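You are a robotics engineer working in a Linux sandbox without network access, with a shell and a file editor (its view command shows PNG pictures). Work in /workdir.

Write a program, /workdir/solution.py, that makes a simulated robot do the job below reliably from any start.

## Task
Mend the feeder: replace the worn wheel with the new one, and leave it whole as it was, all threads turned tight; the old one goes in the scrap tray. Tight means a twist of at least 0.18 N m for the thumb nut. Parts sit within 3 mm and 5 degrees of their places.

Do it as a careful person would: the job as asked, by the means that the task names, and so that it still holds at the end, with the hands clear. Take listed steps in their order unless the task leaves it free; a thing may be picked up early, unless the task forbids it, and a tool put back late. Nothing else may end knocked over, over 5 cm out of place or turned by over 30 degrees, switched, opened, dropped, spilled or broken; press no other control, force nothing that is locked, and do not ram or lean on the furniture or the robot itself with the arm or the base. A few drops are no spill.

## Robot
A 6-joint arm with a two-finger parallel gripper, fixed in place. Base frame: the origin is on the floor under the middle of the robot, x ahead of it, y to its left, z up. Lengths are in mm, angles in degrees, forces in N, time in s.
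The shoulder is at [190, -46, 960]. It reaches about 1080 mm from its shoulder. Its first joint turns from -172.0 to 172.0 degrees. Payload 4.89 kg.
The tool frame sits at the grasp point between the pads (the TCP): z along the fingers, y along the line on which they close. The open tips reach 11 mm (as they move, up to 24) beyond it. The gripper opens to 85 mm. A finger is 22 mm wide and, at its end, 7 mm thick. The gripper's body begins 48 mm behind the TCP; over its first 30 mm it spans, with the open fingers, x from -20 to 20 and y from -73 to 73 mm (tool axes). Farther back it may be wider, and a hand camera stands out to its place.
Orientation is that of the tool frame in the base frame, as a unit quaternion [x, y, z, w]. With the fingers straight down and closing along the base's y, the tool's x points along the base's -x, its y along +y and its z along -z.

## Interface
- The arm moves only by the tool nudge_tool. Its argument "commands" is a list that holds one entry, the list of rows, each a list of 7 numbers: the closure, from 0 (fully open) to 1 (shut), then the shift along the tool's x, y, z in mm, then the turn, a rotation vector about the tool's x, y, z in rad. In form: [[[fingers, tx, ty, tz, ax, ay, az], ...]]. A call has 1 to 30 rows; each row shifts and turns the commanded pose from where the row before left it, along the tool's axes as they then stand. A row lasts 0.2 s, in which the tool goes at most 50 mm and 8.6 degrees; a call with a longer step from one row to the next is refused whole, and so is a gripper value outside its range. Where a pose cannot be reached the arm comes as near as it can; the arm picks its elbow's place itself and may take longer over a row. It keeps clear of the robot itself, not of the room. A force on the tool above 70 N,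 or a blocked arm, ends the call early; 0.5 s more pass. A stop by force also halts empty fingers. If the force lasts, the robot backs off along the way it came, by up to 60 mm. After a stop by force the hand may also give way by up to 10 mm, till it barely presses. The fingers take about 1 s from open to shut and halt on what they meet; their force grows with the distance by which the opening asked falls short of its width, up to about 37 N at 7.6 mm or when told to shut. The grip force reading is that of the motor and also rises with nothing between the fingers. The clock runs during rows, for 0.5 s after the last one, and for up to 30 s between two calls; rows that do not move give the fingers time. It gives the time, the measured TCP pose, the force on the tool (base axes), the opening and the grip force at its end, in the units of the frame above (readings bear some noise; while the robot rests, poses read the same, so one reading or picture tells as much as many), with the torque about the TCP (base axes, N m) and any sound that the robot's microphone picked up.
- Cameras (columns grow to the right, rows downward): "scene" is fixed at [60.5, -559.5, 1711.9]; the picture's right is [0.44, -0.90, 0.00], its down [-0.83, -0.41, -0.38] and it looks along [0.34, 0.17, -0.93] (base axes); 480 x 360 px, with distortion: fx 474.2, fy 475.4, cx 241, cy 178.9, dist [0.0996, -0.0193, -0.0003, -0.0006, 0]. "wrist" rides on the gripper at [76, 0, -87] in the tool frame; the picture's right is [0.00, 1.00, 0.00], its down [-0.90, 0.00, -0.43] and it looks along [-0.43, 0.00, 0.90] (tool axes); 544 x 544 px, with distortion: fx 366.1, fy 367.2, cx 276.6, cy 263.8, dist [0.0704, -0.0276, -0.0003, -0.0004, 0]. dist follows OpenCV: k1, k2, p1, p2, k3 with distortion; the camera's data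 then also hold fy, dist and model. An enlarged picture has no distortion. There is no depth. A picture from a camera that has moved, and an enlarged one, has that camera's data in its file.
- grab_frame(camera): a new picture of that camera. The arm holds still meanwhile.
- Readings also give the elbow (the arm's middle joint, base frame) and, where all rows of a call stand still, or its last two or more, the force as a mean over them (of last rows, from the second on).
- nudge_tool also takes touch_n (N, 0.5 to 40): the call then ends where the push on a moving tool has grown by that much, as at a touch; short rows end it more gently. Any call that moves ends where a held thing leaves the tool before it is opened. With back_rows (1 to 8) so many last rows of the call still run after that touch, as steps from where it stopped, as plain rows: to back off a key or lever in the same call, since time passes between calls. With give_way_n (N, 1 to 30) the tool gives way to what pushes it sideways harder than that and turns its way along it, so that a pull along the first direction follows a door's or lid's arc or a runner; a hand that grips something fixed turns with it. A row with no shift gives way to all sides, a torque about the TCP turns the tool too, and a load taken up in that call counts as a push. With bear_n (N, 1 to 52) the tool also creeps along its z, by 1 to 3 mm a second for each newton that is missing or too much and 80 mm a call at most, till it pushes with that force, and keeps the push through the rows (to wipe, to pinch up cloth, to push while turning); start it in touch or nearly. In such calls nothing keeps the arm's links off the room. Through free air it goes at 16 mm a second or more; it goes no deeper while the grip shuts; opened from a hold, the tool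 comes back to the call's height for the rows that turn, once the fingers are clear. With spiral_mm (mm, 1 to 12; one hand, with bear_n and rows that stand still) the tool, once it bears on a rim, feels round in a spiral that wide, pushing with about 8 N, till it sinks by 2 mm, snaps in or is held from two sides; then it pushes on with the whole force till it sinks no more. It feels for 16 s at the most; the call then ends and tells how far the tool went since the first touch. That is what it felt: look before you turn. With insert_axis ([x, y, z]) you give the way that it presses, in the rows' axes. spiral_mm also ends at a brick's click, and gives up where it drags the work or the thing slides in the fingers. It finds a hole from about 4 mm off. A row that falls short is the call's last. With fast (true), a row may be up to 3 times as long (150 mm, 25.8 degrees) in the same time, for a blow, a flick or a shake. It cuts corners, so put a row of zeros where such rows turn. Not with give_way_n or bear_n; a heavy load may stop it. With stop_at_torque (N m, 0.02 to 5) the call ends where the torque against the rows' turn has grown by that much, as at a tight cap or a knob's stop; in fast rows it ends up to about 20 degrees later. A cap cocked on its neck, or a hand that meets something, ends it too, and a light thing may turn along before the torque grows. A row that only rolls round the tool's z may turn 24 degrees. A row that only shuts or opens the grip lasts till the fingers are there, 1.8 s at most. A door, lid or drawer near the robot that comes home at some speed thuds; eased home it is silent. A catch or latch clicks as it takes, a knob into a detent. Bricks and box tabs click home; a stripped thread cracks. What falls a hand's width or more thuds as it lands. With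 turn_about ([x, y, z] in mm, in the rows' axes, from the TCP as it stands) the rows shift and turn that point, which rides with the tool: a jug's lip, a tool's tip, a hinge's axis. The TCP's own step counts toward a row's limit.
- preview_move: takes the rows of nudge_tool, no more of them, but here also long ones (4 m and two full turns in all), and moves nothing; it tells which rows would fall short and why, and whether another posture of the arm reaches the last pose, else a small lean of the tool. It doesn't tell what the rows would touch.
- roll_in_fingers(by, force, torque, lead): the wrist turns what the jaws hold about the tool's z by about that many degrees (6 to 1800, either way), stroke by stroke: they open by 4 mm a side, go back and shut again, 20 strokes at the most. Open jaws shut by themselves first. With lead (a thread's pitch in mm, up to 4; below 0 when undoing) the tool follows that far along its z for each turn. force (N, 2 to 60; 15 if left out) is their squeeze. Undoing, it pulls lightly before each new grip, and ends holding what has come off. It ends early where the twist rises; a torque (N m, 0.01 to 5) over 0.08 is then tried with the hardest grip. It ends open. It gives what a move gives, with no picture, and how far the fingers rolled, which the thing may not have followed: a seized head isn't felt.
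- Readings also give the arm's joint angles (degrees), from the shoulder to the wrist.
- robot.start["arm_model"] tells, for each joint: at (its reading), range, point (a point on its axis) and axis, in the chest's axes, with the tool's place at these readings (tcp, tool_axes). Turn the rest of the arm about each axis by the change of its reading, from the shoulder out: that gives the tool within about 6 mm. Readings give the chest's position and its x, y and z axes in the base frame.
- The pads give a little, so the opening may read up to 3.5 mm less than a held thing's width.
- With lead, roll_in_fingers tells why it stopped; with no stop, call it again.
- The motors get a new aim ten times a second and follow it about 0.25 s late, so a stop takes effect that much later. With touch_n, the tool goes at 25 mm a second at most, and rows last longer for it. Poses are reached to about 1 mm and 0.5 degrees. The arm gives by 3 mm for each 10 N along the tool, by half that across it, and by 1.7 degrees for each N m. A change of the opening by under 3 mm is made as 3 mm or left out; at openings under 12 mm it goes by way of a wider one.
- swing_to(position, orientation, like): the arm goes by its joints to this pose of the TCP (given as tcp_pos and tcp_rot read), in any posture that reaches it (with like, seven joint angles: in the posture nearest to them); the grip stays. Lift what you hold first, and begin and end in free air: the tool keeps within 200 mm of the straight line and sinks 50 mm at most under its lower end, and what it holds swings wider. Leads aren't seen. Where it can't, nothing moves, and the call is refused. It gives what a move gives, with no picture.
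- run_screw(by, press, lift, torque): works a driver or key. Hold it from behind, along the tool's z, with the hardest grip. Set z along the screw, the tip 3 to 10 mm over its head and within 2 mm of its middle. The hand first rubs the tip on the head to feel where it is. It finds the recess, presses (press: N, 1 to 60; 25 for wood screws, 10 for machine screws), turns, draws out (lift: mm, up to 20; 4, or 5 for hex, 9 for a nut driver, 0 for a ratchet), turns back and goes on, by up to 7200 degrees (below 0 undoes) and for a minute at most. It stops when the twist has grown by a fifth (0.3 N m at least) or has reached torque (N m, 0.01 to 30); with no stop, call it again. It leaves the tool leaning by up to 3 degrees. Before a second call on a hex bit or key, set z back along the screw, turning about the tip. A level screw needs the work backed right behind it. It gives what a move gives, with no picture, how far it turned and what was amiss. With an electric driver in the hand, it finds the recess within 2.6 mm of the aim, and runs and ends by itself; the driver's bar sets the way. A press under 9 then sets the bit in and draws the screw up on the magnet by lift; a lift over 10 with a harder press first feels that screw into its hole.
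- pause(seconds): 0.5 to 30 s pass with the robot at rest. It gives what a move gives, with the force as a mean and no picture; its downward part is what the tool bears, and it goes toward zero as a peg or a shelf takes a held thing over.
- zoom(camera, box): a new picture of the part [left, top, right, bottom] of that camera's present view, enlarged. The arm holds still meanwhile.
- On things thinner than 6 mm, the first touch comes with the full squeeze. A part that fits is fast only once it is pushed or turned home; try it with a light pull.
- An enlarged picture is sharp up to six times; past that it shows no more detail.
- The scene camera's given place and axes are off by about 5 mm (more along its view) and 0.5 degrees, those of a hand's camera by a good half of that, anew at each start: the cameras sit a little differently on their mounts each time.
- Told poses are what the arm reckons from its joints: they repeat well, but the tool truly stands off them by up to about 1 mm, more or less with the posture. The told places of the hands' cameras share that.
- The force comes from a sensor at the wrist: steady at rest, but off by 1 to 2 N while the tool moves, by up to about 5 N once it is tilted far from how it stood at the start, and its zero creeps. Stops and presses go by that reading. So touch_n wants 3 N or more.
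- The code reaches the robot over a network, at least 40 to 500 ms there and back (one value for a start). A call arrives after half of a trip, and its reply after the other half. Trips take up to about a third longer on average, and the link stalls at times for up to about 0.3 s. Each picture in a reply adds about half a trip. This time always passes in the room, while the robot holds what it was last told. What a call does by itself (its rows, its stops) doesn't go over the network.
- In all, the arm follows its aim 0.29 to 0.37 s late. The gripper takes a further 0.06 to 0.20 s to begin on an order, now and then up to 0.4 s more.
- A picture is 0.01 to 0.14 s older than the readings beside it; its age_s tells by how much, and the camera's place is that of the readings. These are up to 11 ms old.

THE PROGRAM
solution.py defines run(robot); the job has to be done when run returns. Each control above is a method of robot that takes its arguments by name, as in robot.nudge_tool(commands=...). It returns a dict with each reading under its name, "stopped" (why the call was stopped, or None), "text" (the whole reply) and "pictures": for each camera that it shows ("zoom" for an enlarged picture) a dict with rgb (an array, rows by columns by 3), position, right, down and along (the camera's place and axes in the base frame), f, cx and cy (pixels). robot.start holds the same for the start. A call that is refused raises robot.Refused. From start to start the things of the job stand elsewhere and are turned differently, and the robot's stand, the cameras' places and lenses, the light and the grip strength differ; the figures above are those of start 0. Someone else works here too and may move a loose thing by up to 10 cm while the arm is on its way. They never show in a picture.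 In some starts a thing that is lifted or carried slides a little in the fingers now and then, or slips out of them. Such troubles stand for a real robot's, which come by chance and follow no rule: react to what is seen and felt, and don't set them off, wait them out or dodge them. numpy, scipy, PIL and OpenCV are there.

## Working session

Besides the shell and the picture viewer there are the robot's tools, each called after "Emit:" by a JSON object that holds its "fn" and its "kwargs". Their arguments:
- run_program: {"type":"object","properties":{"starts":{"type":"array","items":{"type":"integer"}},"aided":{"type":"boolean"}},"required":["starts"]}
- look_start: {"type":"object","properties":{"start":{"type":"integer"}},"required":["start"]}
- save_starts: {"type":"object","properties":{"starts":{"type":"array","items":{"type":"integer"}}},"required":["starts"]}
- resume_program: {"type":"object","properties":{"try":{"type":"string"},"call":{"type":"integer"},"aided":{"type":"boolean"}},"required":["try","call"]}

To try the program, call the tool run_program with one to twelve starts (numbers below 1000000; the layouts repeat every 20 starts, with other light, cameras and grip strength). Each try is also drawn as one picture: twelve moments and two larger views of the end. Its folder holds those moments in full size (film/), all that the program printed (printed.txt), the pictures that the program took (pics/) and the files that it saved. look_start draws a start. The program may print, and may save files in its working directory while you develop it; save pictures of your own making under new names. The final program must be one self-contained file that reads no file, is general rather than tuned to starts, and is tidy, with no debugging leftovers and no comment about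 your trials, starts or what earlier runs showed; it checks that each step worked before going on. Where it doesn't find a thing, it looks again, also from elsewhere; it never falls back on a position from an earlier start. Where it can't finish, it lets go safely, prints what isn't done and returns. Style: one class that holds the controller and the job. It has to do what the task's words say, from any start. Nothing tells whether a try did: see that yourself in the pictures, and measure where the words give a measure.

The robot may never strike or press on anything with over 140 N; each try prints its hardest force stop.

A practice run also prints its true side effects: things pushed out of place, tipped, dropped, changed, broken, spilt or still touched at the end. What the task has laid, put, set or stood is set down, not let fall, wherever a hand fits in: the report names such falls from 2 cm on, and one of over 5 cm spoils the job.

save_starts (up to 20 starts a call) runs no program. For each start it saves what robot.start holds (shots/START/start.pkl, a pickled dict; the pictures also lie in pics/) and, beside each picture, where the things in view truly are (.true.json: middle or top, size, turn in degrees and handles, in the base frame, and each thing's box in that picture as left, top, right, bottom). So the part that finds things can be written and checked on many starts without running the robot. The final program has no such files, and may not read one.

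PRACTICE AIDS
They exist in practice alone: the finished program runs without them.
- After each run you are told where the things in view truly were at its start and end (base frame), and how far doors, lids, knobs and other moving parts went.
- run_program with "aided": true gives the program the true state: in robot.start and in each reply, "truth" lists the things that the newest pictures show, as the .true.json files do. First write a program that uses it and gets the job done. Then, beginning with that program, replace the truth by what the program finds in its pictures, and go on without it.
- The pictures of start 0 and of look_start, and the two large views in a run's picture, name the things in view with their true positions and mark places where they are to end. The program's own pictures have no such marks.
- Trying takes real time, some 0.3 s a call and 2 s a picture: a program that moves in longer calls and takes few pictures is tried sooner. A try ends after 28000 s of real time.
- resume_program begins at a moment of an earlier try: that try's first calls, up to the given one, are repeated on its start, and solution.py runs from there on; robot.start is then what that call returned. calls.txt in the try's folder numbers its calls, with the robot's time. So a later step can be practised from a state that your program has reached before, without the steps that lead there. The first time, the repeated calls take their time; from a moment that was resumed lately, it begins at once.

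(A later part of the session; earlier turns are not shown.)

```bash
cd /workdir; cat src/20_vision.py src/30_feeder.py
```

```text
    # ------------------------------------------------------------------ pictures

    def as_view(self, picture, on_hand=True):
        """A picture with its camera's data. The hand camera's pose is reckoned from the tool's, so
        that what it shows lies in the frame in which the arm is moved."""
        told = self.robot.start["pictures"]["wrist"] if on_hand else picture
        left, _, right = np.linalg.svd(np.array([told["right"], told["down"], told["along"]], float).T)
        view = Record(rgb=np.asarray(picture["rgb"], np.float32), place=np.array(told["position"], float),
                      axes=left @ right, focal=np.array([picture["f"], picture.get("fy", picture["f"])]),
                      middle=np.array([picture["cx"], picture["cy"]]),
                      dist=np.array(picture.get("dist", np.zeros(5)), float), on_hand=on_hand,
                      tcp=self.hand_place(), tool=self.hand_turn(), clear=np.ones(picture["rgb"].shape[:2], np.uint8))
        if on_hand:
            moved = view.tool @ Rotation.from_quat(self.robot.start["tcp_rot"]).as_matrix().T
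            view.place = view.tcp + moved @ (view.place - self.robot.start["tcp_pos"])
            view.axes = moved @ view.axes
        return view

    def look(self, camera="wrist"):
        self.rest(1)
        view = self.as_view(self.robot.grab_frame(camera=camera)["pictures"][camera], camera == "wrist")
        if view.on_hand:
            view.clear -= self.silhouette(view, [view.tcp + solid @ view.tool.T for solid in self.hand_solids()])
        return view

    def look_closely(self, point, radius):
        """An enlarged picture of a point's surroundings."""
        self.rest(1)
        view = self.as_view(self.robot.start["pictures"]["wrist"])
        half = radius * view.focal[0] / np.linalg.norm(point - view.place)
        middle = np.clip(self.project(view, point), half, np.array(view.rgb.shape[1::-1]) - half)
        box = [int(edge) for edge in np.r_[middle - half, middle + half]]
        return self.as_view(self.robot.zoom(camera="wrist", box=box)["pictures"]["zoom"])

    def camera(self, view):
        """Where a view's camera truly is, and its axes."""
        if not view.on_hand:
            return view.place, view.axes
        skew = Rotation.from_rotvec(view.tool @ self.mount_error[3:]).as_matrix()
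        return view.place + view.tool @ self.mount_error[:3], skew @ view.axes

    @staticmethod
    def distort(view, rays):
        k1, k2, p1, p2, k3 = view.dist
        x, y = rays[..., 0], rays[..., 1]
        r2 = np.minimum(x * x + y * y, 1.5)
        radial = 1.0 + r2 * (k1 + r2 * (k2 + r2 * k3))
        return np.stack([x * radial + 2 * p1 * x * y + p2 * (r2 + 2 * x * x),
                         y * radial + 2 * p2 * x * y + p1 * (r2 + 2 * y * y)], -1)

    def project(self, view, points):
        place, axes = self.camera(view)
        local = (points - place) @ axes
        rays = np.clip(local[..., :2] / np.maximum(local[..., 2:], 1e-3), -5.0, 5.0)
        return self.distort(view, rays) * view.focal + view.middle

    def meet(self, view, pixels, origin, normal=UP):
        """The points where the rays through pixels meet a plane."""
        place, axes = self.camera(view)
        seen = (pixels - view.middle) / view.focal
        rays = seen
        for _ in range(6):
            rays = rays + seen - self.distort(view, rays)
        rays = np.concatenate([rays, np.ones_like(rays[..., :1])], -1) @ axes.T
        return place + rays * (((origin - place) @ normal) / (rays @ normal))[..., None]

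    @staticmethod
    def sample(image, pixels):
        pixels = pixels.astype(np.float32)
        return cv2.remap(image, pixels[..., 0], pixels[..., 1], cv2.INTER_LINEAR, borderMode=cv2.BORDER_REPLICATE)

    def silhouette(self, view, solids):
        """The pixels of a view that convex solids, each given by its corners, cover."""
        covered = np.zeros_like(view.clear)
        for solid in solids:
            cv2.fillConvexPoly(covered, cv2.convexHull(np.round(self.project(view, solid)).astype(np.int32)), 1)
        return covered

    @staticmethod
    def box(xs, ys, zs):
        return np.array([(x, y, z) for x in xs for y in ys for z in zs], float)

    def hand_solids(self):
        """What the hand camera sees of the hand and its load, with a margin, in the tool frame."""
        inner, tip = self.now["opening"] / 2.0 - 2.0, self.tip_reach(self.now["opening"]) + 3.0
        solids = [np.array([(x, side * y, z) for x in (-14.0, 14.0) for y, z in corners])
                  for side in (-1.0, 1.0)
                  for corners in ([(inner, tip), (inner + 16, tip), (inner + 30, tip - 42), (inner, tip - 42)],
                                  [(inner, tip - 34), (inner + 30, tip - 30), (80, -38), (80, -70), (12, -70)])]
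        solids.append(self.box((-22.0, 22.0), (-45.0, 45.0), (-48.0, -70.0)))
        if self.held:
            sides = [np.array([-1.0, 1.0]) * (size / 2.0 + 5.0) for size in (self.held.length, self.held.width)]
            solids.append(self.hold.offset + self.box(*sides, (-5.0, self.held.height + 6.0)))
        return solids

    @staticmethod
    def tip_reach(opening):
        """How far the finger tips reach beyond the TCP."""
        return np.interp(opening, [0.0, 20.0, 40.0, 60.0, 85.0], [TIP_REACH, 23.8, 22.3, 19.0, 11.0])

    @staticmethod
    def in_picture(view, pixels):
        return np.all((pixels > 2.0) & (pixels < np.array(view.clear.shape[::-1]) - 3.0), -1)

    def plan_view(self, view, middle, half, cell):
        """A view redrawn from straight above on the level plane through middle."""
        steps = np.arange(-round(half / cell), round(half / cell) + 1) * cell
        points = middle + np.stack([*np.meshgrid(steps, steps), np.zeros((len(steps), len(steps)))], -1)
        pixels = self.project(view, points)
        seen = (self.sample(view.clear, pixels) > 0) & self.in_picture(view, pixels)
        return Record(rgb=self.sample(view.rgb, pixels), seen=seen, points=points, cell=cell)

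    @staticmethod
    def tints(rgb):
        """The logarithms of red and of blue over green, which shade leaves much as they are."""
        light = np.log(rgb + 4.0)
        return light[..., 0] - light[..., 1], light[..., 2] - light[..., 1]

    def colour_mask(self, rgb, colour):
        red, blue = self.tints(cv2.GaussianBlur(rgb, (0, 0), 0.7))
        if colour == "blue":
            usual = self.bench_tints if self.bench_tints is not None else (np.median(red), np.median(blue))
            return (blue - red > usual[1] - usual[0] + 0.4) & (blue > usual[1] + 0.15) & (rgb[..., 2] > 30)
        if colour == "orange":
            return (red > 0.4) & (red < 1.1) & (blue < -0.7) & (rgb[..., 0] > 50)
        return (red > 0.7) & (red + blue > 0.3) & (rgb[..., 0] > 35)

    # ------------------------------------------------------------------ outlines

    @staticmethod
    def outline(part):
        """The edges of a part's top face: points in its plane, their outward normals, the group of
        edges that each belongs to (0 for the rims of holes) and how ill-defined the edge is there."""
        def circle(along, width, outward):
            angles = np.linspace(0.0, 2.0 * np.pi, int(width * 4), endpoint=False)
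            normals = np.c_[np.cos(angles), np.sin(angles)]
            return np.c_[normals * width / 2.0 + [along, 0.0], normals * outward]

        holes, edges = [circle(0.0, part.bore, -1.0)], []
        if part is COVER:
            half_length, half_width = (np.array([part.length, part.width]) - part.rounding) / 2.0
            for side in (-1.0, 1.0):
                holes.append(circle(side * STUD_OFFSET, part.stud_bore, -1.0))
                edges.append([(x * half_length, side * half_width, 0.0, side) for x in np.linspace(-0.95, 0.95, 50)])
                edges.append([(side * half_length, y * half_width, side, 0.0) for y in np.linspace(-0.85, 0.85, 24)])
        else:
            edges.append(circle(0.0, part.face, 1.0))
        both = np.vstack(holes + edges)
        outer = np.arange(len(both)) >= len(np.vstack(holes))
        return Record(points=both[:, :2], normals=both[:, 2:], group=outer.astype(int), rounding=part.rounding * outer)

    def lying_outline(self, view, part, centre, yaw):
        """The outline that a ring on its side, its axis along yaw, has in a view; drawn in the level
        plane through its centre."""
        angles = np.linspace(0.0, 2.0 * np.pi, 40, endpoint=False)
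        rims = np.vstack([np.c_[np.full(40, end * part.height), part.width * np.c_[np.cos(angles), np.sin(angles)]]
                          for end in (-1.0, 1.0)]) / 2.0
        ray = self.spin(yaw).T @ (view.place - centre)
        flat = ((rims * ray[2] - rims[:, 2:] * ray) / (ray[2] - rims[:, 2:]))[:, :2]
        hull = cv2.convexHull(flat.astype(np.float32))[:, 0]
        hull = np.vstack([hull, hull[0]])
        way = np.cumsum(np.r_[0.0, np.linalg.norm(np.diff(hull, axis=0), axis=1)])
        points = np.transpose([np.interp(np.linspace(0.0, way[-1], 120, endpoint=False), way, column) for column in hull.T])
        normals = (np.roll(points, -1, 0) - np.roll(points, 1, 0))[:, ::-1] * [1.0, -1.0]
        normals /= np.linalg.norm(normals, axis=1, keepdims=True)
        side = 1 + np.round(np.arctan2(normals[:, 1], normals[:, 0]) / (np.pi / 2.0)).astype(int) % 4
        return Record(points=points, normals=normals, group=side, rounding=np.full(120, 0.1 + 1.5 * part.rounding))

    def match(self, plan, outlines):
        """For each outline, given with its yaw, and each cell of a plan view: how well the edges around
        the cell run along that outline (-1 to 1)."""
        light = cv2.GaussianBlur(np.sqrt(plan.rgb + 4.0), (0, 0), 0.9)
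        dy, dx = np.gradient(light, axis=(0, 1))
        weight = (plan.seen / ((dx * dx + dy * dy).sum(2) + 0.01)).astype(np.float32)
        fields = [weight * field.sum(2) for field in (dx * dx - dy * dy, 2.0 * dx * dy)]
        scores = np.zeros((len(outlines), *weight.shape), np.float32)
        for score, (outline, yaw) in zip(scores, outlines):
            turn = self.spin(yaw)[:2, :2]
            columns, rows = np.round(turn @ outline.points.T / plan.cell).astype(int)
            reach = max(np.abs(columns).max(), np.abs(rows).max())
            x, y = turn @ outline.normals.T
            for field, wanted in zip(fields, (x * x - y * y, 2.0 * x * y)):
                kernel = np.zeros((2 * reach + 1, 2 * reach + 1), np.float32)
                np.add.at(kernel, (rows + reach, columns + reach), wanted / len(wanted))
                score += cv2.filter2D(field, -1, kernel, borderType=cv2.BORDER_CONSTANT)
        return scores

    def likely_places(self, view, outlines, near, radius):
        """The places, within radius of a point and at its height, whose edges run most like one of
        the outlines; the best first."""
        size = np.linalg.norm(outlines[0][0].points, axis=1).max()
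        cell = max(0.3, radius / 400.0, 0.8 * np.linalg.norm(near - view.place) / view.focal[0])
        plan = self.plan_view(view, near, radius + size + 2.0, cell)
        scores = self.match(plan, outlines)
        score = scores.max(0) * (np.linalg.norm(plan.points - near, axis=2) <= radius)
        peaks = np.argwhere((score == ndimage.maximum_filter(score, int(min(size, 12.0) / cell))) & (score > 0.25))
        return [(plan.points[row, column], *outlines[np.argmax(scores[:, row, column])])
                for row, column in sorted(peaks, key=lambda peak: -score[tuple(peak)])]

    def edge_pixels(self, view, outline, centre, turn, reach):
        """The pixel of the sharpest colour step within reach of each point of an outline, and
        whether there is a clear step at all."""
        steps = np.linspace(-1.6 * reach, 1.6 * reach, 49)
        pixel_size = np.linalg.norm(centre - view.place) / view.focal[0]

        def pixels_at(shifts):
            flat = outline.points[:, None] + shifts[..., None] * outline.normals[:, None]
            return self.project(view, centre + flat @ turn[:, :2].T)

        blur = max(0.6 * pixel_size, 0.08) / (steps[1] - steps[0])
        profile = self.sample(cv2.GaussianBlur(view.rgb, (0, 0), 0.7), pixels_at(steps[None, :]))
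        slope = np.linalg.norm(ndimage.gaussian_filter1d(profile, blur, 1, order=1, mode="nearest"), axis=2) * blur
        best = np.argmax(slope * (np.abs(steps) <= reach) * (1.0 - 0.4 * (steps / reach) ** 2), 1)
        each = np.arange(len(best))
        for _ in range(3):
            best = np.clip(best - 1 + np.argmax([slope[each, best + k] for k in (-1, 0, 1)], 0), 2, len(steps) - 3)
        before, peak, after = (slope[each, best + k] for k in (-1, 0, 1))
        fraction = 0.5 * (after - before) / np.maximum(2.0 * peak - before - after, 1e-6)
        found = pixels_at((steps[best] + np.clip(fraction, -0.5, 0.5) * (steps[1] - steps[0]))[:, None])[:, 0]
        return found, self.in_picture(view, found) & (peak > 0.8) & (peak >= np.maximum(before, after))

    def edge_misses(self, view, pixels, outline, centre, turn):
        """How far the edges found at pixels lie outside an outline."""
        flat = (self.meet(view, pixels, centre, turn[:, 2]) - centre) @ turn[:, :2]
        return ((flat - outline.points) * outline.normals).sum(1)

    def fit_outline(self, view, outline, pose, slack):
        """Fits an outline to a view. pose gives its centre and axes for a set of changes, which are
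        expected to be about as large as slack. The fit's share tells how much of the outline was
        found, and its least share how much of the worst group of edges."""
        changes, slack = np.zeros(len(slack)), np.array(slack)
        pixel_size = np.linalg.norm(pose(changes)[0] - view.place) / view.focal[0]
        for reach in (2.0, 1.2, 0.7, 0.6):
            pixels, clear = self.edge_pixels(view, outline, *pose(changes),
                                             max(reach + outline.rounding.max(), 2.0 * pixel_size))
            blur = np.hypot(max(0.25 * pixel_size, 0.12 * reach), outline.rounding)

            def misses(trial):
                return self.edge_misses(view, pixels, outline, *pose(trial)) * clear / blur

            changes = least_squares(lambda trial: np.r_[misses(trial), trial / slack], changes,
                                    loss="cauchy", x_scale=slack, max_nfev=15).x
        found = clear & (np.abs(misses(changes)) < 2.5)
        centre, turn = pose(changes)
        return Record(centre=centre, turn=turn, yaw=np.degrees(np.arctan2(turn[1, 0], turn[0, 0])), changes=changes,
                      view=view, outline=outline, pixels=pixels, found=found, share=found.mean(),
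                      least_share=min(found[outline.group == group].mean() for group in np.unique(outline.group)))

    def fit_face(self, view, start, outline, yaw, depth_slack=4.0, tilt_slack=0.01):
        """Fits an outline that lies about level; its height follows from its size in the picture."""
        ray = start - self.camera(view)[0]

        def pose(changes):
            tilt = Rotation.from_rotvec(np.r_[changes[4:], 0.0], degrees=True).as_matrix()
            return start + np.r_[changes[:2], 0.0] + changes[2] * ray / ray[2], tilt @ self.spin(yaw + changes[3])

        return self.fit_outline(view, outline, pose, [3.0, 3.0, depth_slack, 4.0, tilt_slack, tilt_slack])

    # ------------------------------------------------------------------ finding the feeder

    def patches(self, view, mask, height):
        """The patches of a mask, taken to lie at a height, each with the rectangle around it."""
        labels, _ = ndimage.label(mask & (view.clear > 0))
        found = []
        for index, box in enumerate(ndimage.find_objects(labels), 1):
            pixels = np.argwhere(labels[box] == index)[:, ::-1] + [box[1].start, box[0].start]
            if len(pixels) >= 25:
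                flat = self.meet(view, pixels.astype(float), height * UP)[:, :2]
                middle, size, yaw = cv2.minAreaRect(flat.astype(np.float32))
                found.append(Record(centre=np.r_[middle, height], yaw=yaw + (90.0 if size[1] > size[0] else 0.0),
                                    length=max(size), width=min(size), pixels=pixels))
        return found

    def blue_plates(self, view, height):
        """Blue patches of about the cover's size."""
        return [patch for patch in self.patches(view, self.colour_mask(view.rgb, "blue"), height)
                if 50.0 < patch.length < 190.0 and 15.0 < patch.width < 100.0]

    def feeder_guesses(self, view):
        """Places in a view that look like the feeder, the likeliest first. Its drawings on the
        leaflet look much the same, but they are smaller and have bright paper all round."""
        orange = self.colour_mask(view.rgb, "orange")
        guesses = []
        for plate in self.blue_plates(view, self.bench + COVER.seat + COVER.height):
            middle = plate.pixels.mean(0)
            size = COVER.length * view.focal[0] / np.linalg.norm(plate.centre - view.place)
            rows, columns = np.indices(orange.shape)
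            distance = np.hypot(columns - middle[0], rows - middle[1]) / size
            if orange[distance < 0.7].mean() > 0.01 and np.linalg.norm(plate.centre[:2]) < 1200.0:
                around = view.rgb[(distance > 0.8) & (distance < 1.3)].mean(1)
                paper = np.percentile(around, 35) / np.percentile(view.rgb.mean(2), 97)
                guesses.append((paper + abs(np.log(plate.length / COVER.length)), plate))
        return [plate for _, plate in sorted(guesses, key=lambda guess: guess[0])]

    def overlook(self, point, height=SURVEY_HEIGHT):
        """A picture of a point's surroundings, from above it or from as near as the arm gets."""
        yaw = self.unwound(point, self.bearing(point))
        for back in range(0, 700, 25):
            place = np.r_[point[:2], self.bench + height] - back * self.heading(yaw)
            lean = min(np.degrees(np.arctan2(0.6 * back, height + 90.0)), 30.0)
            place[2] = min(place[2] + max(0.0, 15.0 - self.headroom(place, yaw, lean)), self.bench + SURVEY_HEIGHT)
            if self.posture(place, yaw, lean) is not None:
                self.travel(place, yaw, lean)
                view = self.look()
                if self.map:
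                    self.chart(view)
                return view
        raise InterruptedError("the arm cannot look there")

    def stud(self, side, height=0.0):
        """A point on the axis of the stud on one side (-1 or 1), or of the shaft (0)."""
        return np.r_[self.feeder.centre[:2], self.bench + height] + side * STUD_OFFSET * self.heading(self.feeder.yaw)

    def find_nuts(self, view, centre, yaw, radius):
        """The top faces of both nuts on a feeder near a place, or None."""
        cell = max(0.4, 0.8 * np.linalg.norm(centre - view.place) / view.focal[0])
        plan = self.plan_view(view, centre, radius + 75.0, cell)
        score = self.match(plan, [(self.outline(NUT), 0.0)])[0]
        near = np.linalg.norm(plan.points - centre, axis=2) <= radius
        best = (-1.0,)
        for turn in np.arange(-12.0, 12.1, 1.0):
            for scale in (0.96, 0.98, 1.0, 1.02, 1.04):
                arm = scale * STUD_OFFSET * self.heading(yaw + turn)
                cells = np.round(arm[1::-1] / cell).astype(int)
                both = np.minimum(np.roll(score, cells, (0, 1)), np.roll(score, -cells, (0, 1))) * near
                if both.max() > best[0]:
                    best = (both.max(), plan.points[np.unravel_index(np.argmax(both), both.shape)], arm)
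        fits = [self.fit_face(view, best[1] + side * best[2], self.outline(NUT), 0.0) for side in (-1.0, 1.0)]
        return fits if best[0] > 0.25 and min(fit.share for fit in fits) > 0.45 else None

    def try_feeder(self, guess):
        """Looks whether a guess is the feeder; if so, notes where it stands."""
        view = self.overlook(guess.centre)
        top = self.bench + NUT.seat + NUT.height
        for plate in self.feeder_guesses(view):
            if abs(plate.length - COVER.length) < 18.0:
                fits = self.find_nuts(view, np.r_[plate.centre[:2], top], plate.yaw, 25.0)
                if fits:
                    across = fits[1].centre - fits[0].centre
                    self.feeder = Record(centre=np.r_[(fits[0].centre + fits[1].centre)[:2] / 2.0, top],
                                         yaw=np.degrees(np.arctan2(across[1], across[0])))
                    if (self.feeder.yaw - self.bearing(plate.centre)) % 360.0 < 180.0:
                        self.feeder.yaw += 180.0
                    self.feeder.facing = self.unwound(plate.centre, self.feeder.yaw + 90.0)
                    return True
        return False

    def locate_feeder(self):
        self.open_to(FULL_OPENING)
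        self.move_to_height(max(self.hand_place()[2], self.bench + SURVEY_HEIGHT))
        for _ in range(2):
            if any(self.try_feeder(guess) for guess in self.feeder_guesses(self.look("scene"))[:3]):
                return
        start = self.bearing(self.hand_place())
        for bearing in sorted(range(-120, 121, 30), key=lambda angle: abs(angle - start)):
            view = self.overlook(680.0 * self.heading(bearing))
            if any(self.try_feeder(guess) for guess in self.feeder_guesses(view)[:2]):
                return
        raise RuntimeError("the feeder was not found")

    def measure_feeder(self):
        """Finds the studs and the hand camera's true seat from several views of the nuts. Such
        views leave the height open, so a finger tip feels for that."""
        sights = []
        for turn, above in ((0.0, 170.0), (0.0, 55.0), (-90.0, 60.0), (-140.0, 110.0), (90.0, 60.0), (140.0, 110.0)):
            place, yaw = self.feeder.centre + above * UP, self.feeder.facing + turn
            if self.posture(place, yaw) is not None:
                self.travel(place, yaw)
                fits = self.find_nuts(self.look(), self.feeder.centre, self.feeder.yaw, 22.0)
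                sights += [(turn, side, fit) for side, fit in zip((-1.0, 1.0), fits or [])
                           if fit.found[fit.outline.group == 0].mean() > 0.6]
        if len({turn for turn, _, _ in sights}) < 3:
            raise InterruptedError("the nuts were not seen from enough sides")
        self.adjust(sights, height_slack=30.0)
        self.open_to(0.0)
        self.travel(self.stud(1.0, NUT.seat + NUT.height + TIP_REACH + 16.0), self.feeder.facing)
        if self.move_to_height(self.hand_place()[2] - 32.0, step=1.5, touch_n=3.0):
            raise InterruptedError("the nut was not felt where it was seen")
        self.rest(3)
        self.feeder.centre[2] = self.hand_place()[2] - TIP_REACH
        self.adjust(sights, height_slack=0.01)
        self.move_to_height(self.bench + CLEAR_HEIGHT)

    def adjust(self, sights, height_slack):
        """Fits the feeder's pose and the camera's seat to the rims of the nuts' bores as they were seen."""
        centre, yaw = self.feeder.centre.copy(), self.feeder.yaw
        slack = np.r_[[5.0] * 3, [0.007] * 3, 30.0, 30.0, height_slack, 10.0]

        def misses(changes):
            self.mount_error = changes[:6]
            offsets = []
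            for _, side, fit in sights:
                nut = centre + changes[6:9] + side * STUD_OFFSET * self.heading(yaw + changes[9])
                rim = fit.found & (fit.outline.group == 0)
                outside = self.edge_misses(fit.view, fit.pixels, fit.outline, nut, fit.turn)[rim]
                offsets.append(np.linalg.lstsq(np.c_[fit.outline.normals[rim], np.ones(rim.sum())], outside, rcond=None)[0])
            return np.array(offsets)[:, :2].ravel()

        changes = least_squares(lambda trial: np.r_[misses(trial) / 0.2, trial / slack],
                                np.r_[self.mount_error, np.zeros(4)], x_scale=slack, loss="soft_l1").x
        if np.percentile(np.abs(misses(changes)), 75) > 0.5:
            raise InterruptedError("the views of the feeder do not agree")
        self.feeder.centre, self.feeder.yaw = centre + changes[6:9], yaw + changes[9]
        self.feeder.facing += changes[9]
        self.bench = self.feeder.centre[2] - NUT.seat - NUT.height
```

```bash
cd /workdir; cat src/40_bench.py
```

```text
    # ------------------------------------------------------------------ the bench

    @staticmethod
    def seat_box(part):
        middle = part.side * STUD_OFFSET
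        return ((middle - part.length / 2.0, middle + part.length / 2.0), (-part.width / 2.0, part.width / 2.0),
                part.seat + part.height)

    def feeder_boxes(self):
        return FEEDER_BOXES + [self.seat_box(part) for part in self.fitted]

    def over_box(self, points, box, margin=0.0):
        """Whether points lie over one of the feeder's boxes."""
        local = ((points - self.stud(0)) @ self.spin(self.feeder.yaw))[..., :2]
        lows, highs = np.transpose(box[:2])
        return np.all((local >= lows - margin) & (local <= highs + margin), -1)

    def feeder_solids(self, margin):
        wider = np.array([-margin, margin])
        return [self.stud(0) + self.box(along + wider, across + wider, (0.0, height + margin)) @ self.spin(self.feeder.yaw).T
                for along, across, height in self.feeder_boxes()]

    def start_map(self):
        """Learns the bench's colour around the feeder and begins the map."""
        view = self.overlook(self.feeder.centre)
        plan = self.plan_view(view, self.stud(0), MAP_REACH, MAP_CELL)
        distance = np.linalg.norm(plan.points - self.stud(0), axis=2)
        red, blue = self.tints(cv2.blur(plan.rgb, (3, 3))[plan.seen & (distance > 90.0) & (distance < 160.0)])
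        bluer = blue - red > np.percentile(blue - red, 30)
        self.bench_tints = np.median(red[bluer]), np.median(blue[bluer])
        self.map = Record(points=plan.points, ground=np.full(distance.shape, UNKNOWN), heights=None)
        self.chart(view)

    def bench_mask(self, view):
        """The pixels that show bare bench, which is bluer than all else but the cover."""
        red, blue = self.tints(cv2.GaussianBlur(view.rgb, (0, 0), 1.2))
        return ((blue - red > self.bench_tints[1] - self.bench_tints[0] - 0.14)
                & ~ndimage.binary_dilation(self.colour_mask(view.rgb, "blue"), iterations=2))

    def chart(self, view, leave_out=()):
        """Enters a view into the map. Solids that are left out count as bare bench."""
        bare = self.bench_mask(view) | (self.silhouette(view, leave_out) > 0)
        low = self.colour_mask(view.rgb, "red") | self.colour_mask(view.rgb, "blue")
        hidden = self.silhouette(view, self.feeder_solids(3.0)) | (1 - view.clear)
        pixels = self.project(view, self.map.points)
        seen = self.in_picture(view, pixels) & (self.sample(hidden, pixels) == 0)
        seen &= np.linalg.norm(self.map.points - view.place, axis=2) < 1.6 * (view.place[2] - self.bench)
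        bare, low = (self.sample(mask.astype(np.float32), pixels) > 0.5 for mask in (bare, low))
        self.map.ground[seen] = np.where(bare, FREE, np.where(low, LOW, UNKNOWN))[seen]
        self.map.heights = None

    def heights(self):
        """How high things may stand over each cell of the map. A large unknown thing is taken to rise
        from its edge as steeply as the leaflet does."""
        if self.map.heights is None:
            feeder = np.max([box[2] * self.over_box(self.map.points, box) for box in self.feeder_boxes()], 0)
            labels, _ = ndimage.label(self.map.ground != UNKNOWN)
            specks = (np.bincount(labels.ravel()) < 1500)[labels]
            unknown = ndimage.grey_opening(((self.map.ground == UNKNOWN) | specks) & (feeder == 0), 2)
            depth = ndimage.distance_transform_edt(unknown) * MAP_CELL
            others = np.clip(2.2 * depth + 10.0 * (depth > 18.0) - 30.0 * (depth <= 18.0), TRAY.height, TALLEST)
            self.map.heights = np.where(feeder > 0, feeder, others * (unknown | (self.map.ground == LOW)))
        return self.map.heights

    def cells(self, points):
        """The rows and columns of the map's cells under points."""
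        index = np.round((points - self.map.points[0, 0])[..., :2] / MAP_CELL).astype(int)
        return tuple(np.moveaxis(np.clip(index, 0, len(self.map.points) - 1), -1, 0)[::-1])

    def headroom(self, place, yaw, lean=0.0, opening=None, margin=6.0, floor=0.0):
        """By how much the hand, its load and the wrist stay over what stands within margin of them."""
        if self.map is None:
            return np.inf

        def slab(length, width, z, x=0.0):
            return self.box(x + np.linspace(-1.0, 1.0, int(length / 4.0) + 5) * (length + margin),
                            np.linspace(-1.0, 1.0, int(width / 4.0) + 5) * (width + margin), [z])

        opening = self.now["opening"] if opening is None else opening
        half, tip = opening / 2.0, self.tip_reach(opening)
        fingers = [(11.0, half, tip), (11.0, half + 7.0, tip), (11.0, half + 12.0, tip - 24.0),
                   (14.0, half + 21.0, tip - 35.0), (14.0, half + 31.0, tip - 44.0), (20.0, half + 8.0, tip - 42.0)]
        points = [self.box(np.linspace(-x - margin, x + margin, 7), (-y - margin, -y, y, y + margin), [z])
                  for x, y, z in fingers]
        points += [slab(14.0, 58.0, tip - 72.0), slab(20.0, 70.0, tip - 90.0), slab(36.0, 26.0, -66.0),
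                   slab(22.0, 20.0, -76.0, x=78.0), slab(42.0, 42.0, -120.0), slab(45.0, 45.0, -180.0)]
        if self.held:
            points.append(self.hold.offset + slab(self.held.length / 2.0, self.held.width / 2.0, self.held.height))
        turn = self.attitude(yaw, lean)
        wrist = np.vstack([slab(55.0, 55.0, -62.0), slab(55.0, 120.0, -62.0, x=-100.0) - [0.0, 65.0, 0.0]])
        points = place + np.vstack([np.vstack(points) @ turn.T,
                                    wrist @ self.spin(self.bearing(place)).T - 242.0 * turn[:, 2]])
        return np.min(points[:, 2] - self.bench - np.maximum(self.heights()[self.cells(points)], floor))

    def stances(self, point, offset, lean, yaws, opening, floor=0.0):
        """The poses in reach that bring a point of the tool frame to a place, with how crowded the
        hand is in each. The fingers may go down to floor."""
        found = []
        for yaw in yaws:
            yaw = self.unwound(point, yaw)
            place = point - self.attitude(yaw, lean) @ offset
            above = np.r_[place[:2], max(place[2], self.bench + CLEAR_HEIGHT)]
            if self.posture(place, yaw, lean) is not None and self.posture(above, yaw, lean) is not None:
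                crowding = sum(weight * np.clip(-1.0 - self.headroom(place, yaw, lean, opening, margin), 0.0, 12.0)
                               for margin, weight in ((0.0, 4.0), (3.0, 1.0), (9.0, 0.3)))
                crowding += sum(50.0 for failed in self.failed_stances if np.linalg.norm(failed.place - place) < 5.0
                                and abs(failed.yaw - yaw) < 20.0 and failed.lean == lean)
                found.append(Record(place=place, yaw=yaw, lean=lean, crowding=crowding))
        return found

    def free_spots(self, part):
        """Places on the bench with room for a part: near the feeder, and away from the bench's edges."""
        heights = self.heights()
        room = ndimage.distance_transform_edt(heights == 0) * MAP_CELL - part.length / 2.0
        inland = ndimage.distance_transform_edt(heights < 150.0) * MAP_CELL
        away = self.map.points - self.stud(0)
        stretch = np.linalg.norm(self.map.points[..., :2], axis=2) - np.linalg.norm(self.stud(0)[:2])
        score = (np.minimum(room, 36.0) + 0.15 * np.minimum(inland, 220.0) - 0.25 * np.linalg.norm(away, axis=2)
                 - 0.1 * np.maximum(stretch, 0.0) - 0.15 * np.maximum(-away @ self.heading(self.feeder.facing), 0.0))
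        score, room, points = score[::5, ::5], room[::5, ::5], self.map.points[::5, ::5]
        return points[room > 15.0][np.argsort(-score[room > 15.0])]

    # ------------------------------------------------------------------ finding loose things

    def viewpoints(self, name):
        """Points to look at, and from what height: where a thing was last, then all round the feeder."""
        if name in self.last_seen:
            yield self.last_seen[name].centre, CLOSE_HEIGHT
            yield self.last_seen[name].centre, SURVEY_HEIGHT
        for behind, aside in ((-110.0, 0.0), (-40.0, 170.0), (70.0, 0.0), (-40.0, -170.0),
                              (90.0, -130.0), (90.0, 130.0), (0.0, 330.0), (-180.0, 200.0), (-180.0, -200.0)):
            yield self.stud(0) + self.spin(self.feeder.facing) @ [behind, aside, 0.0], SURVEY_HEIGHT

    def tray_in(self, view):
        for patch in self.patches(view, self.colour_mask(view.rgb, "red"), self.bench + TRAY.height):
            if abs(patch.length - TRAY.length) < 10.0 and abs(patch.width - TRAY.width) < 10.0:
                self.last_seen[TRAY.name] = patch
                return patch
        return None

    def find_tray(self):
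        for point, height in self.viewpoints(TRAY.name):
            tray = self.tray_in(self.overlook(point, height))
            if tray:
                return tray
        raise RuntimeError("the scrap tray was not found")

    def in_tray(self, place):
        tray = self.last_seen.get(TRAY.name)
        return tray is not None and np.all(np.abs((place - tray.centre) @ self.spin(tray.yaw))[:2]
                                           < [TRAY.length / 2.0 - 6.0, TRAY.width / 2.0 - 6.0])

    def ledges(self):
        """The level faces of the feeder that a part may come to rest on, the highest first."""
        return ([self.seat_box(COVER)] if COVER in self.fitted else []) + [DECK, BASE_PLATE]

    def resting_place(self, view, point, height):
        """Where a thing seen in the direction of a point is, if it is at a height over what bears it."""
        pixel = self.project(view, point)
        for ledge in self.ledges():
            place = self.meet(view, pixel, (self.bench + ledge[2] + height) * UP)
            if self.over_box(place, ledge):
                return place
        place = self.meet(view, pixel, (self.bench + TRAY.floor + height) * UP)
        return place if self.in_tray(place) else self.meet(view, pixel, (self.bench + height) * UP)

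    def colour_at(self, view, points):
        """The name of the colour that most of these points have in a view."""
        rgb = np.median(self.sample(view.rgb, self.project(view, points[None]))[0], 0)
        red, blue = np.array(self.tints(rgb)) - self.bench_tints
        if blue - red > 0.4:
            return "blue"
        if blue > -0.4 and red < 0.55:
            return "grey"
        return "brass" if red < 0.45 else "brown"

    def faces_in(self, view, part, near, radius, least_share):
        """Fits of a part's top face in the directions within radius of a point, the best first."""
        outline = self.outline(part)
        if part is COVER:
            starts = [(plate.centre, outline, plate.yaw) for plate in self.blue_plates(view, near[2])
                      if np.linalg.norm(plate.centre - near) < radius + 10.0]
            starts = [start for centre, _, yaw in starts for start in self.likely_places(
                view, [(outline, yaw + turn) for turn in range(-4, 5)], centre, 10.0)[:1]] + starts
        else:
            starts = self.likely_places(view, [(outline, 0.0)], near, radius)[:8]
        fits = [self.fit_face(view, *start, tilt_slack=1.5) for start in starts]
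        fits = [fit for fit in fits if fit.least_share > least_share and fit.turn[2, 2] > 0.85 and part.colour
                == self.colour_at(view, fit.centre + 0.75 * outline.points[outline.group > 0] @ fit.turn[:, :2].T)]
        return sorted(fits, key=lambda fit: -fit.share)

    def lying_in(self, view, part, near, radius):
        """Fits of a ring that lies on its side within radius of a point, the best first."""
        outlines = [(self.lying_outline(view, part, near, yaw), yaw) for yaw in np.arange(0.0, 180.0, 6.0)]
        fits = [self.fit_face(view, centre, self.lying_outline(view, part, centre, yaw), yaw, depth_slack=0.01)
                for centre, _, yaw in self.likely_places(view, outlines, near, radius)[:4]]
        fits = [fit for fit in fits if fit.share > 0.6 and fit.least_share > 0.3 and part.colour
                == self.colour_at(view, fit.centre + 0.5 * fit.outline.points @ fit.turn[:, :2].T)]
        return sorted(fits, key=lambda fit: -fit.share)

    def is_another(self, part, place):
        """Whether a place is taken by a nut other than the part."""
        others = [self.stud(nut.side) if nut in self.fitted else self.last_seen[nut.name].centre
                  for nut in NUTS if nut is not part and (nut in self.fitted or nut.name in self.last_seen)]
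        return any(np.linalg.norm((other - place)[:2]) < 8.0 for other in others)

    def inspect(self, part, near, radius, least_share=0.5):
        """Looks closely near a point for a part's top face, or else for the ring on its side."""
        view = self.look_closely(near, radius + 0.7 * part.length)
        for fit in self.faces_in(view, part, near, radius, least_share):
            if -6.0 < fit.centre[2] - near[2] < 20.0 and not self.is_another(part, fit.centre):
                return Record(centre=fit.centre, turn=fit.turn, yaw=fit.yaw, lying=False, outline=fit.outline)
        if part is not COVER:
            for fit in self.lying_in(view, part, self.resting_place(view, near, part.width / 2.0), radius):
                return Record(centre=fit.centre, turn=fit.turn, yaw=fit.yaw, lying=True, outline=fit.outline)
        return None

    def specks(self, view):
        """The middles of the small things that a view shows on the bench and in the tray."""
        known = self.bench_mask(view) | self.colour_mask(view.rgb, "red") | self.colour_mask(view.rgb, "blue")
        things = (~known).astype(np.uint8)
        scale = view.focal[0] / (view.place[2] - self.bench)

        def wider_than(width):
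            disc = cv2.getStructuringElement(cv2.MORPH_ELLIPSE, (int(width * scale) | 1,) * 2)
            return cv2.morphologyEx(things, cv2.MORPH_OPEN, disc)

        things &= 1 - (cv2.dilate(wider_than(44.0), np.ones((3, 3))) | self.silhouette(view, self.feeder_solids(3.0)))
        return [patch.centre for patch in self.patches(view, wider_than(6.0) > 0, self.bench + 10.0)
                if 11.0 < patch.length < 60.0]

    def sightings(self, view, part):
        """Places in a view where a part's top may be: those that look like it, then other small things."""
        last = self.last_seen[part.name].centre if part.name in self.last_seen else self.stud(0)
        below = np.r_[view.tcp[:2], self.bench + part.height]
        likely = []
        for fit in self.faces_in(view, part, below, view.place[2] - self.bench, 0.4):
            place = self.resting_place(view, fit.centre, part.height)
            if abs(fit.centre[2] - place[2]) < 0.05 * np.linalg.norm(place - view.place):
                likely.append(place)
        taken = [seen.centre for name, seen in self.last_seen.items() if name not in (part.name, TRAY.name)]
        others = [] if part is COVER else [
            self.resting_place(view, speck, part.height) for speck in self.specks(view)
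            if all(np.linalg.norm((speck - place)[:2]) > 14.0 for place in taken + likely)]
        return [place for places in (likely, others)
                for place in sorted(places, key=lambda place: np.linalg.norm((place - last)[:2]))
                if not self.is_another(part, place)
                and (self.heights()[self.cells(place)] < 60.0 or self.over_box(place, DECK))]

    def sightings_on_feeder(self, part):
        """Places on the feeder where a part may have come to rest."""
        view = self.overlook(self.stud(0) + 60.0 * self.heading(self.feeder.facing), CLOSE_HEIGHT + 30.0)
        places = []
        for ledge in self.ledges():
            near = self.stud(0, ledge[2] + part.height)
            view = self.look_closely(near, 85.0)
            fits = self.faces_in(view, part, near, 75.0, 0.4)
            if part is not COVER:
                fits += self.lying_in(view, part, self.stud(0, ledge[2] + part.width / 2.0), 75.0)
            places += [self.resting_place(view, fit.centre, part.height) for fit in fits]
        return [place for place in places if not self.is_another(part, place)]

    def all_sightings(self, part):
        for count, (point, height) in enumerate(self.viewpoints(part.name)):
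            yield from self.sightings(self.overlook(point, height), part)[:4]
            if count == 1:
                yield from self.sightings_on_feeder(part)[:4]

    def find(self, part):
        """Finds a loose part, and leaves the hand over it."""
        in_vain = []
        for place in self.all_sightings(part):
            if sum(np.linalg.norm((place - other)[:2]) < 10.0 for other in in_vain) >= 2:
                continue
            view = self.overlook(place, max(CLOSE_HEIGHT, place[2] - self.bench + 110.0))
            found = self.inspect(part, place, 14.0)
            if found:
                if part is COVER and part.name in self.last_seen:
                    found.yaw += 180.0 * round((self.last_seen[part.name].yaw - found.yaw) / 180.0)
                self.last_seen[part.name] = found
                rim = (found.outline.points + 3.0 * found.outline.normals) @ found.turn[:, :2].T
                self.chart(view, [found.centre + np.vstack([rim, rim - (not found.lying) * part.height * UP])])
                return found
            in_vain.append(place)
        raise RuntimeError(f"the {part.name} was not found")

    def on_its_seat(self, part, rise=0.0):
        """Looks, from two sides if need be, whether a part sits in the feeder that far over its seat."""
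        top = self.stud(part.side, part.seat + part.height + rise)
        for turn in (0.0, -40.0):
            self.travel(np.r_[top[:2], max(top[2] + 70.0, self.bench + CLEAR_HEIGHT)], self.feeder.facing + turn)
            view = self.look_closely(top, 6.0 + 0.7 * part.length)
            if any(np.linalg.norm(fit.centre - top) < 2.5 and fit.turn[2, 2] > np.cos(np.radians(4.0))
                   for fit in self.faces_in(view, part, top, 6.0, 0.3)):
                return True
        return False
```

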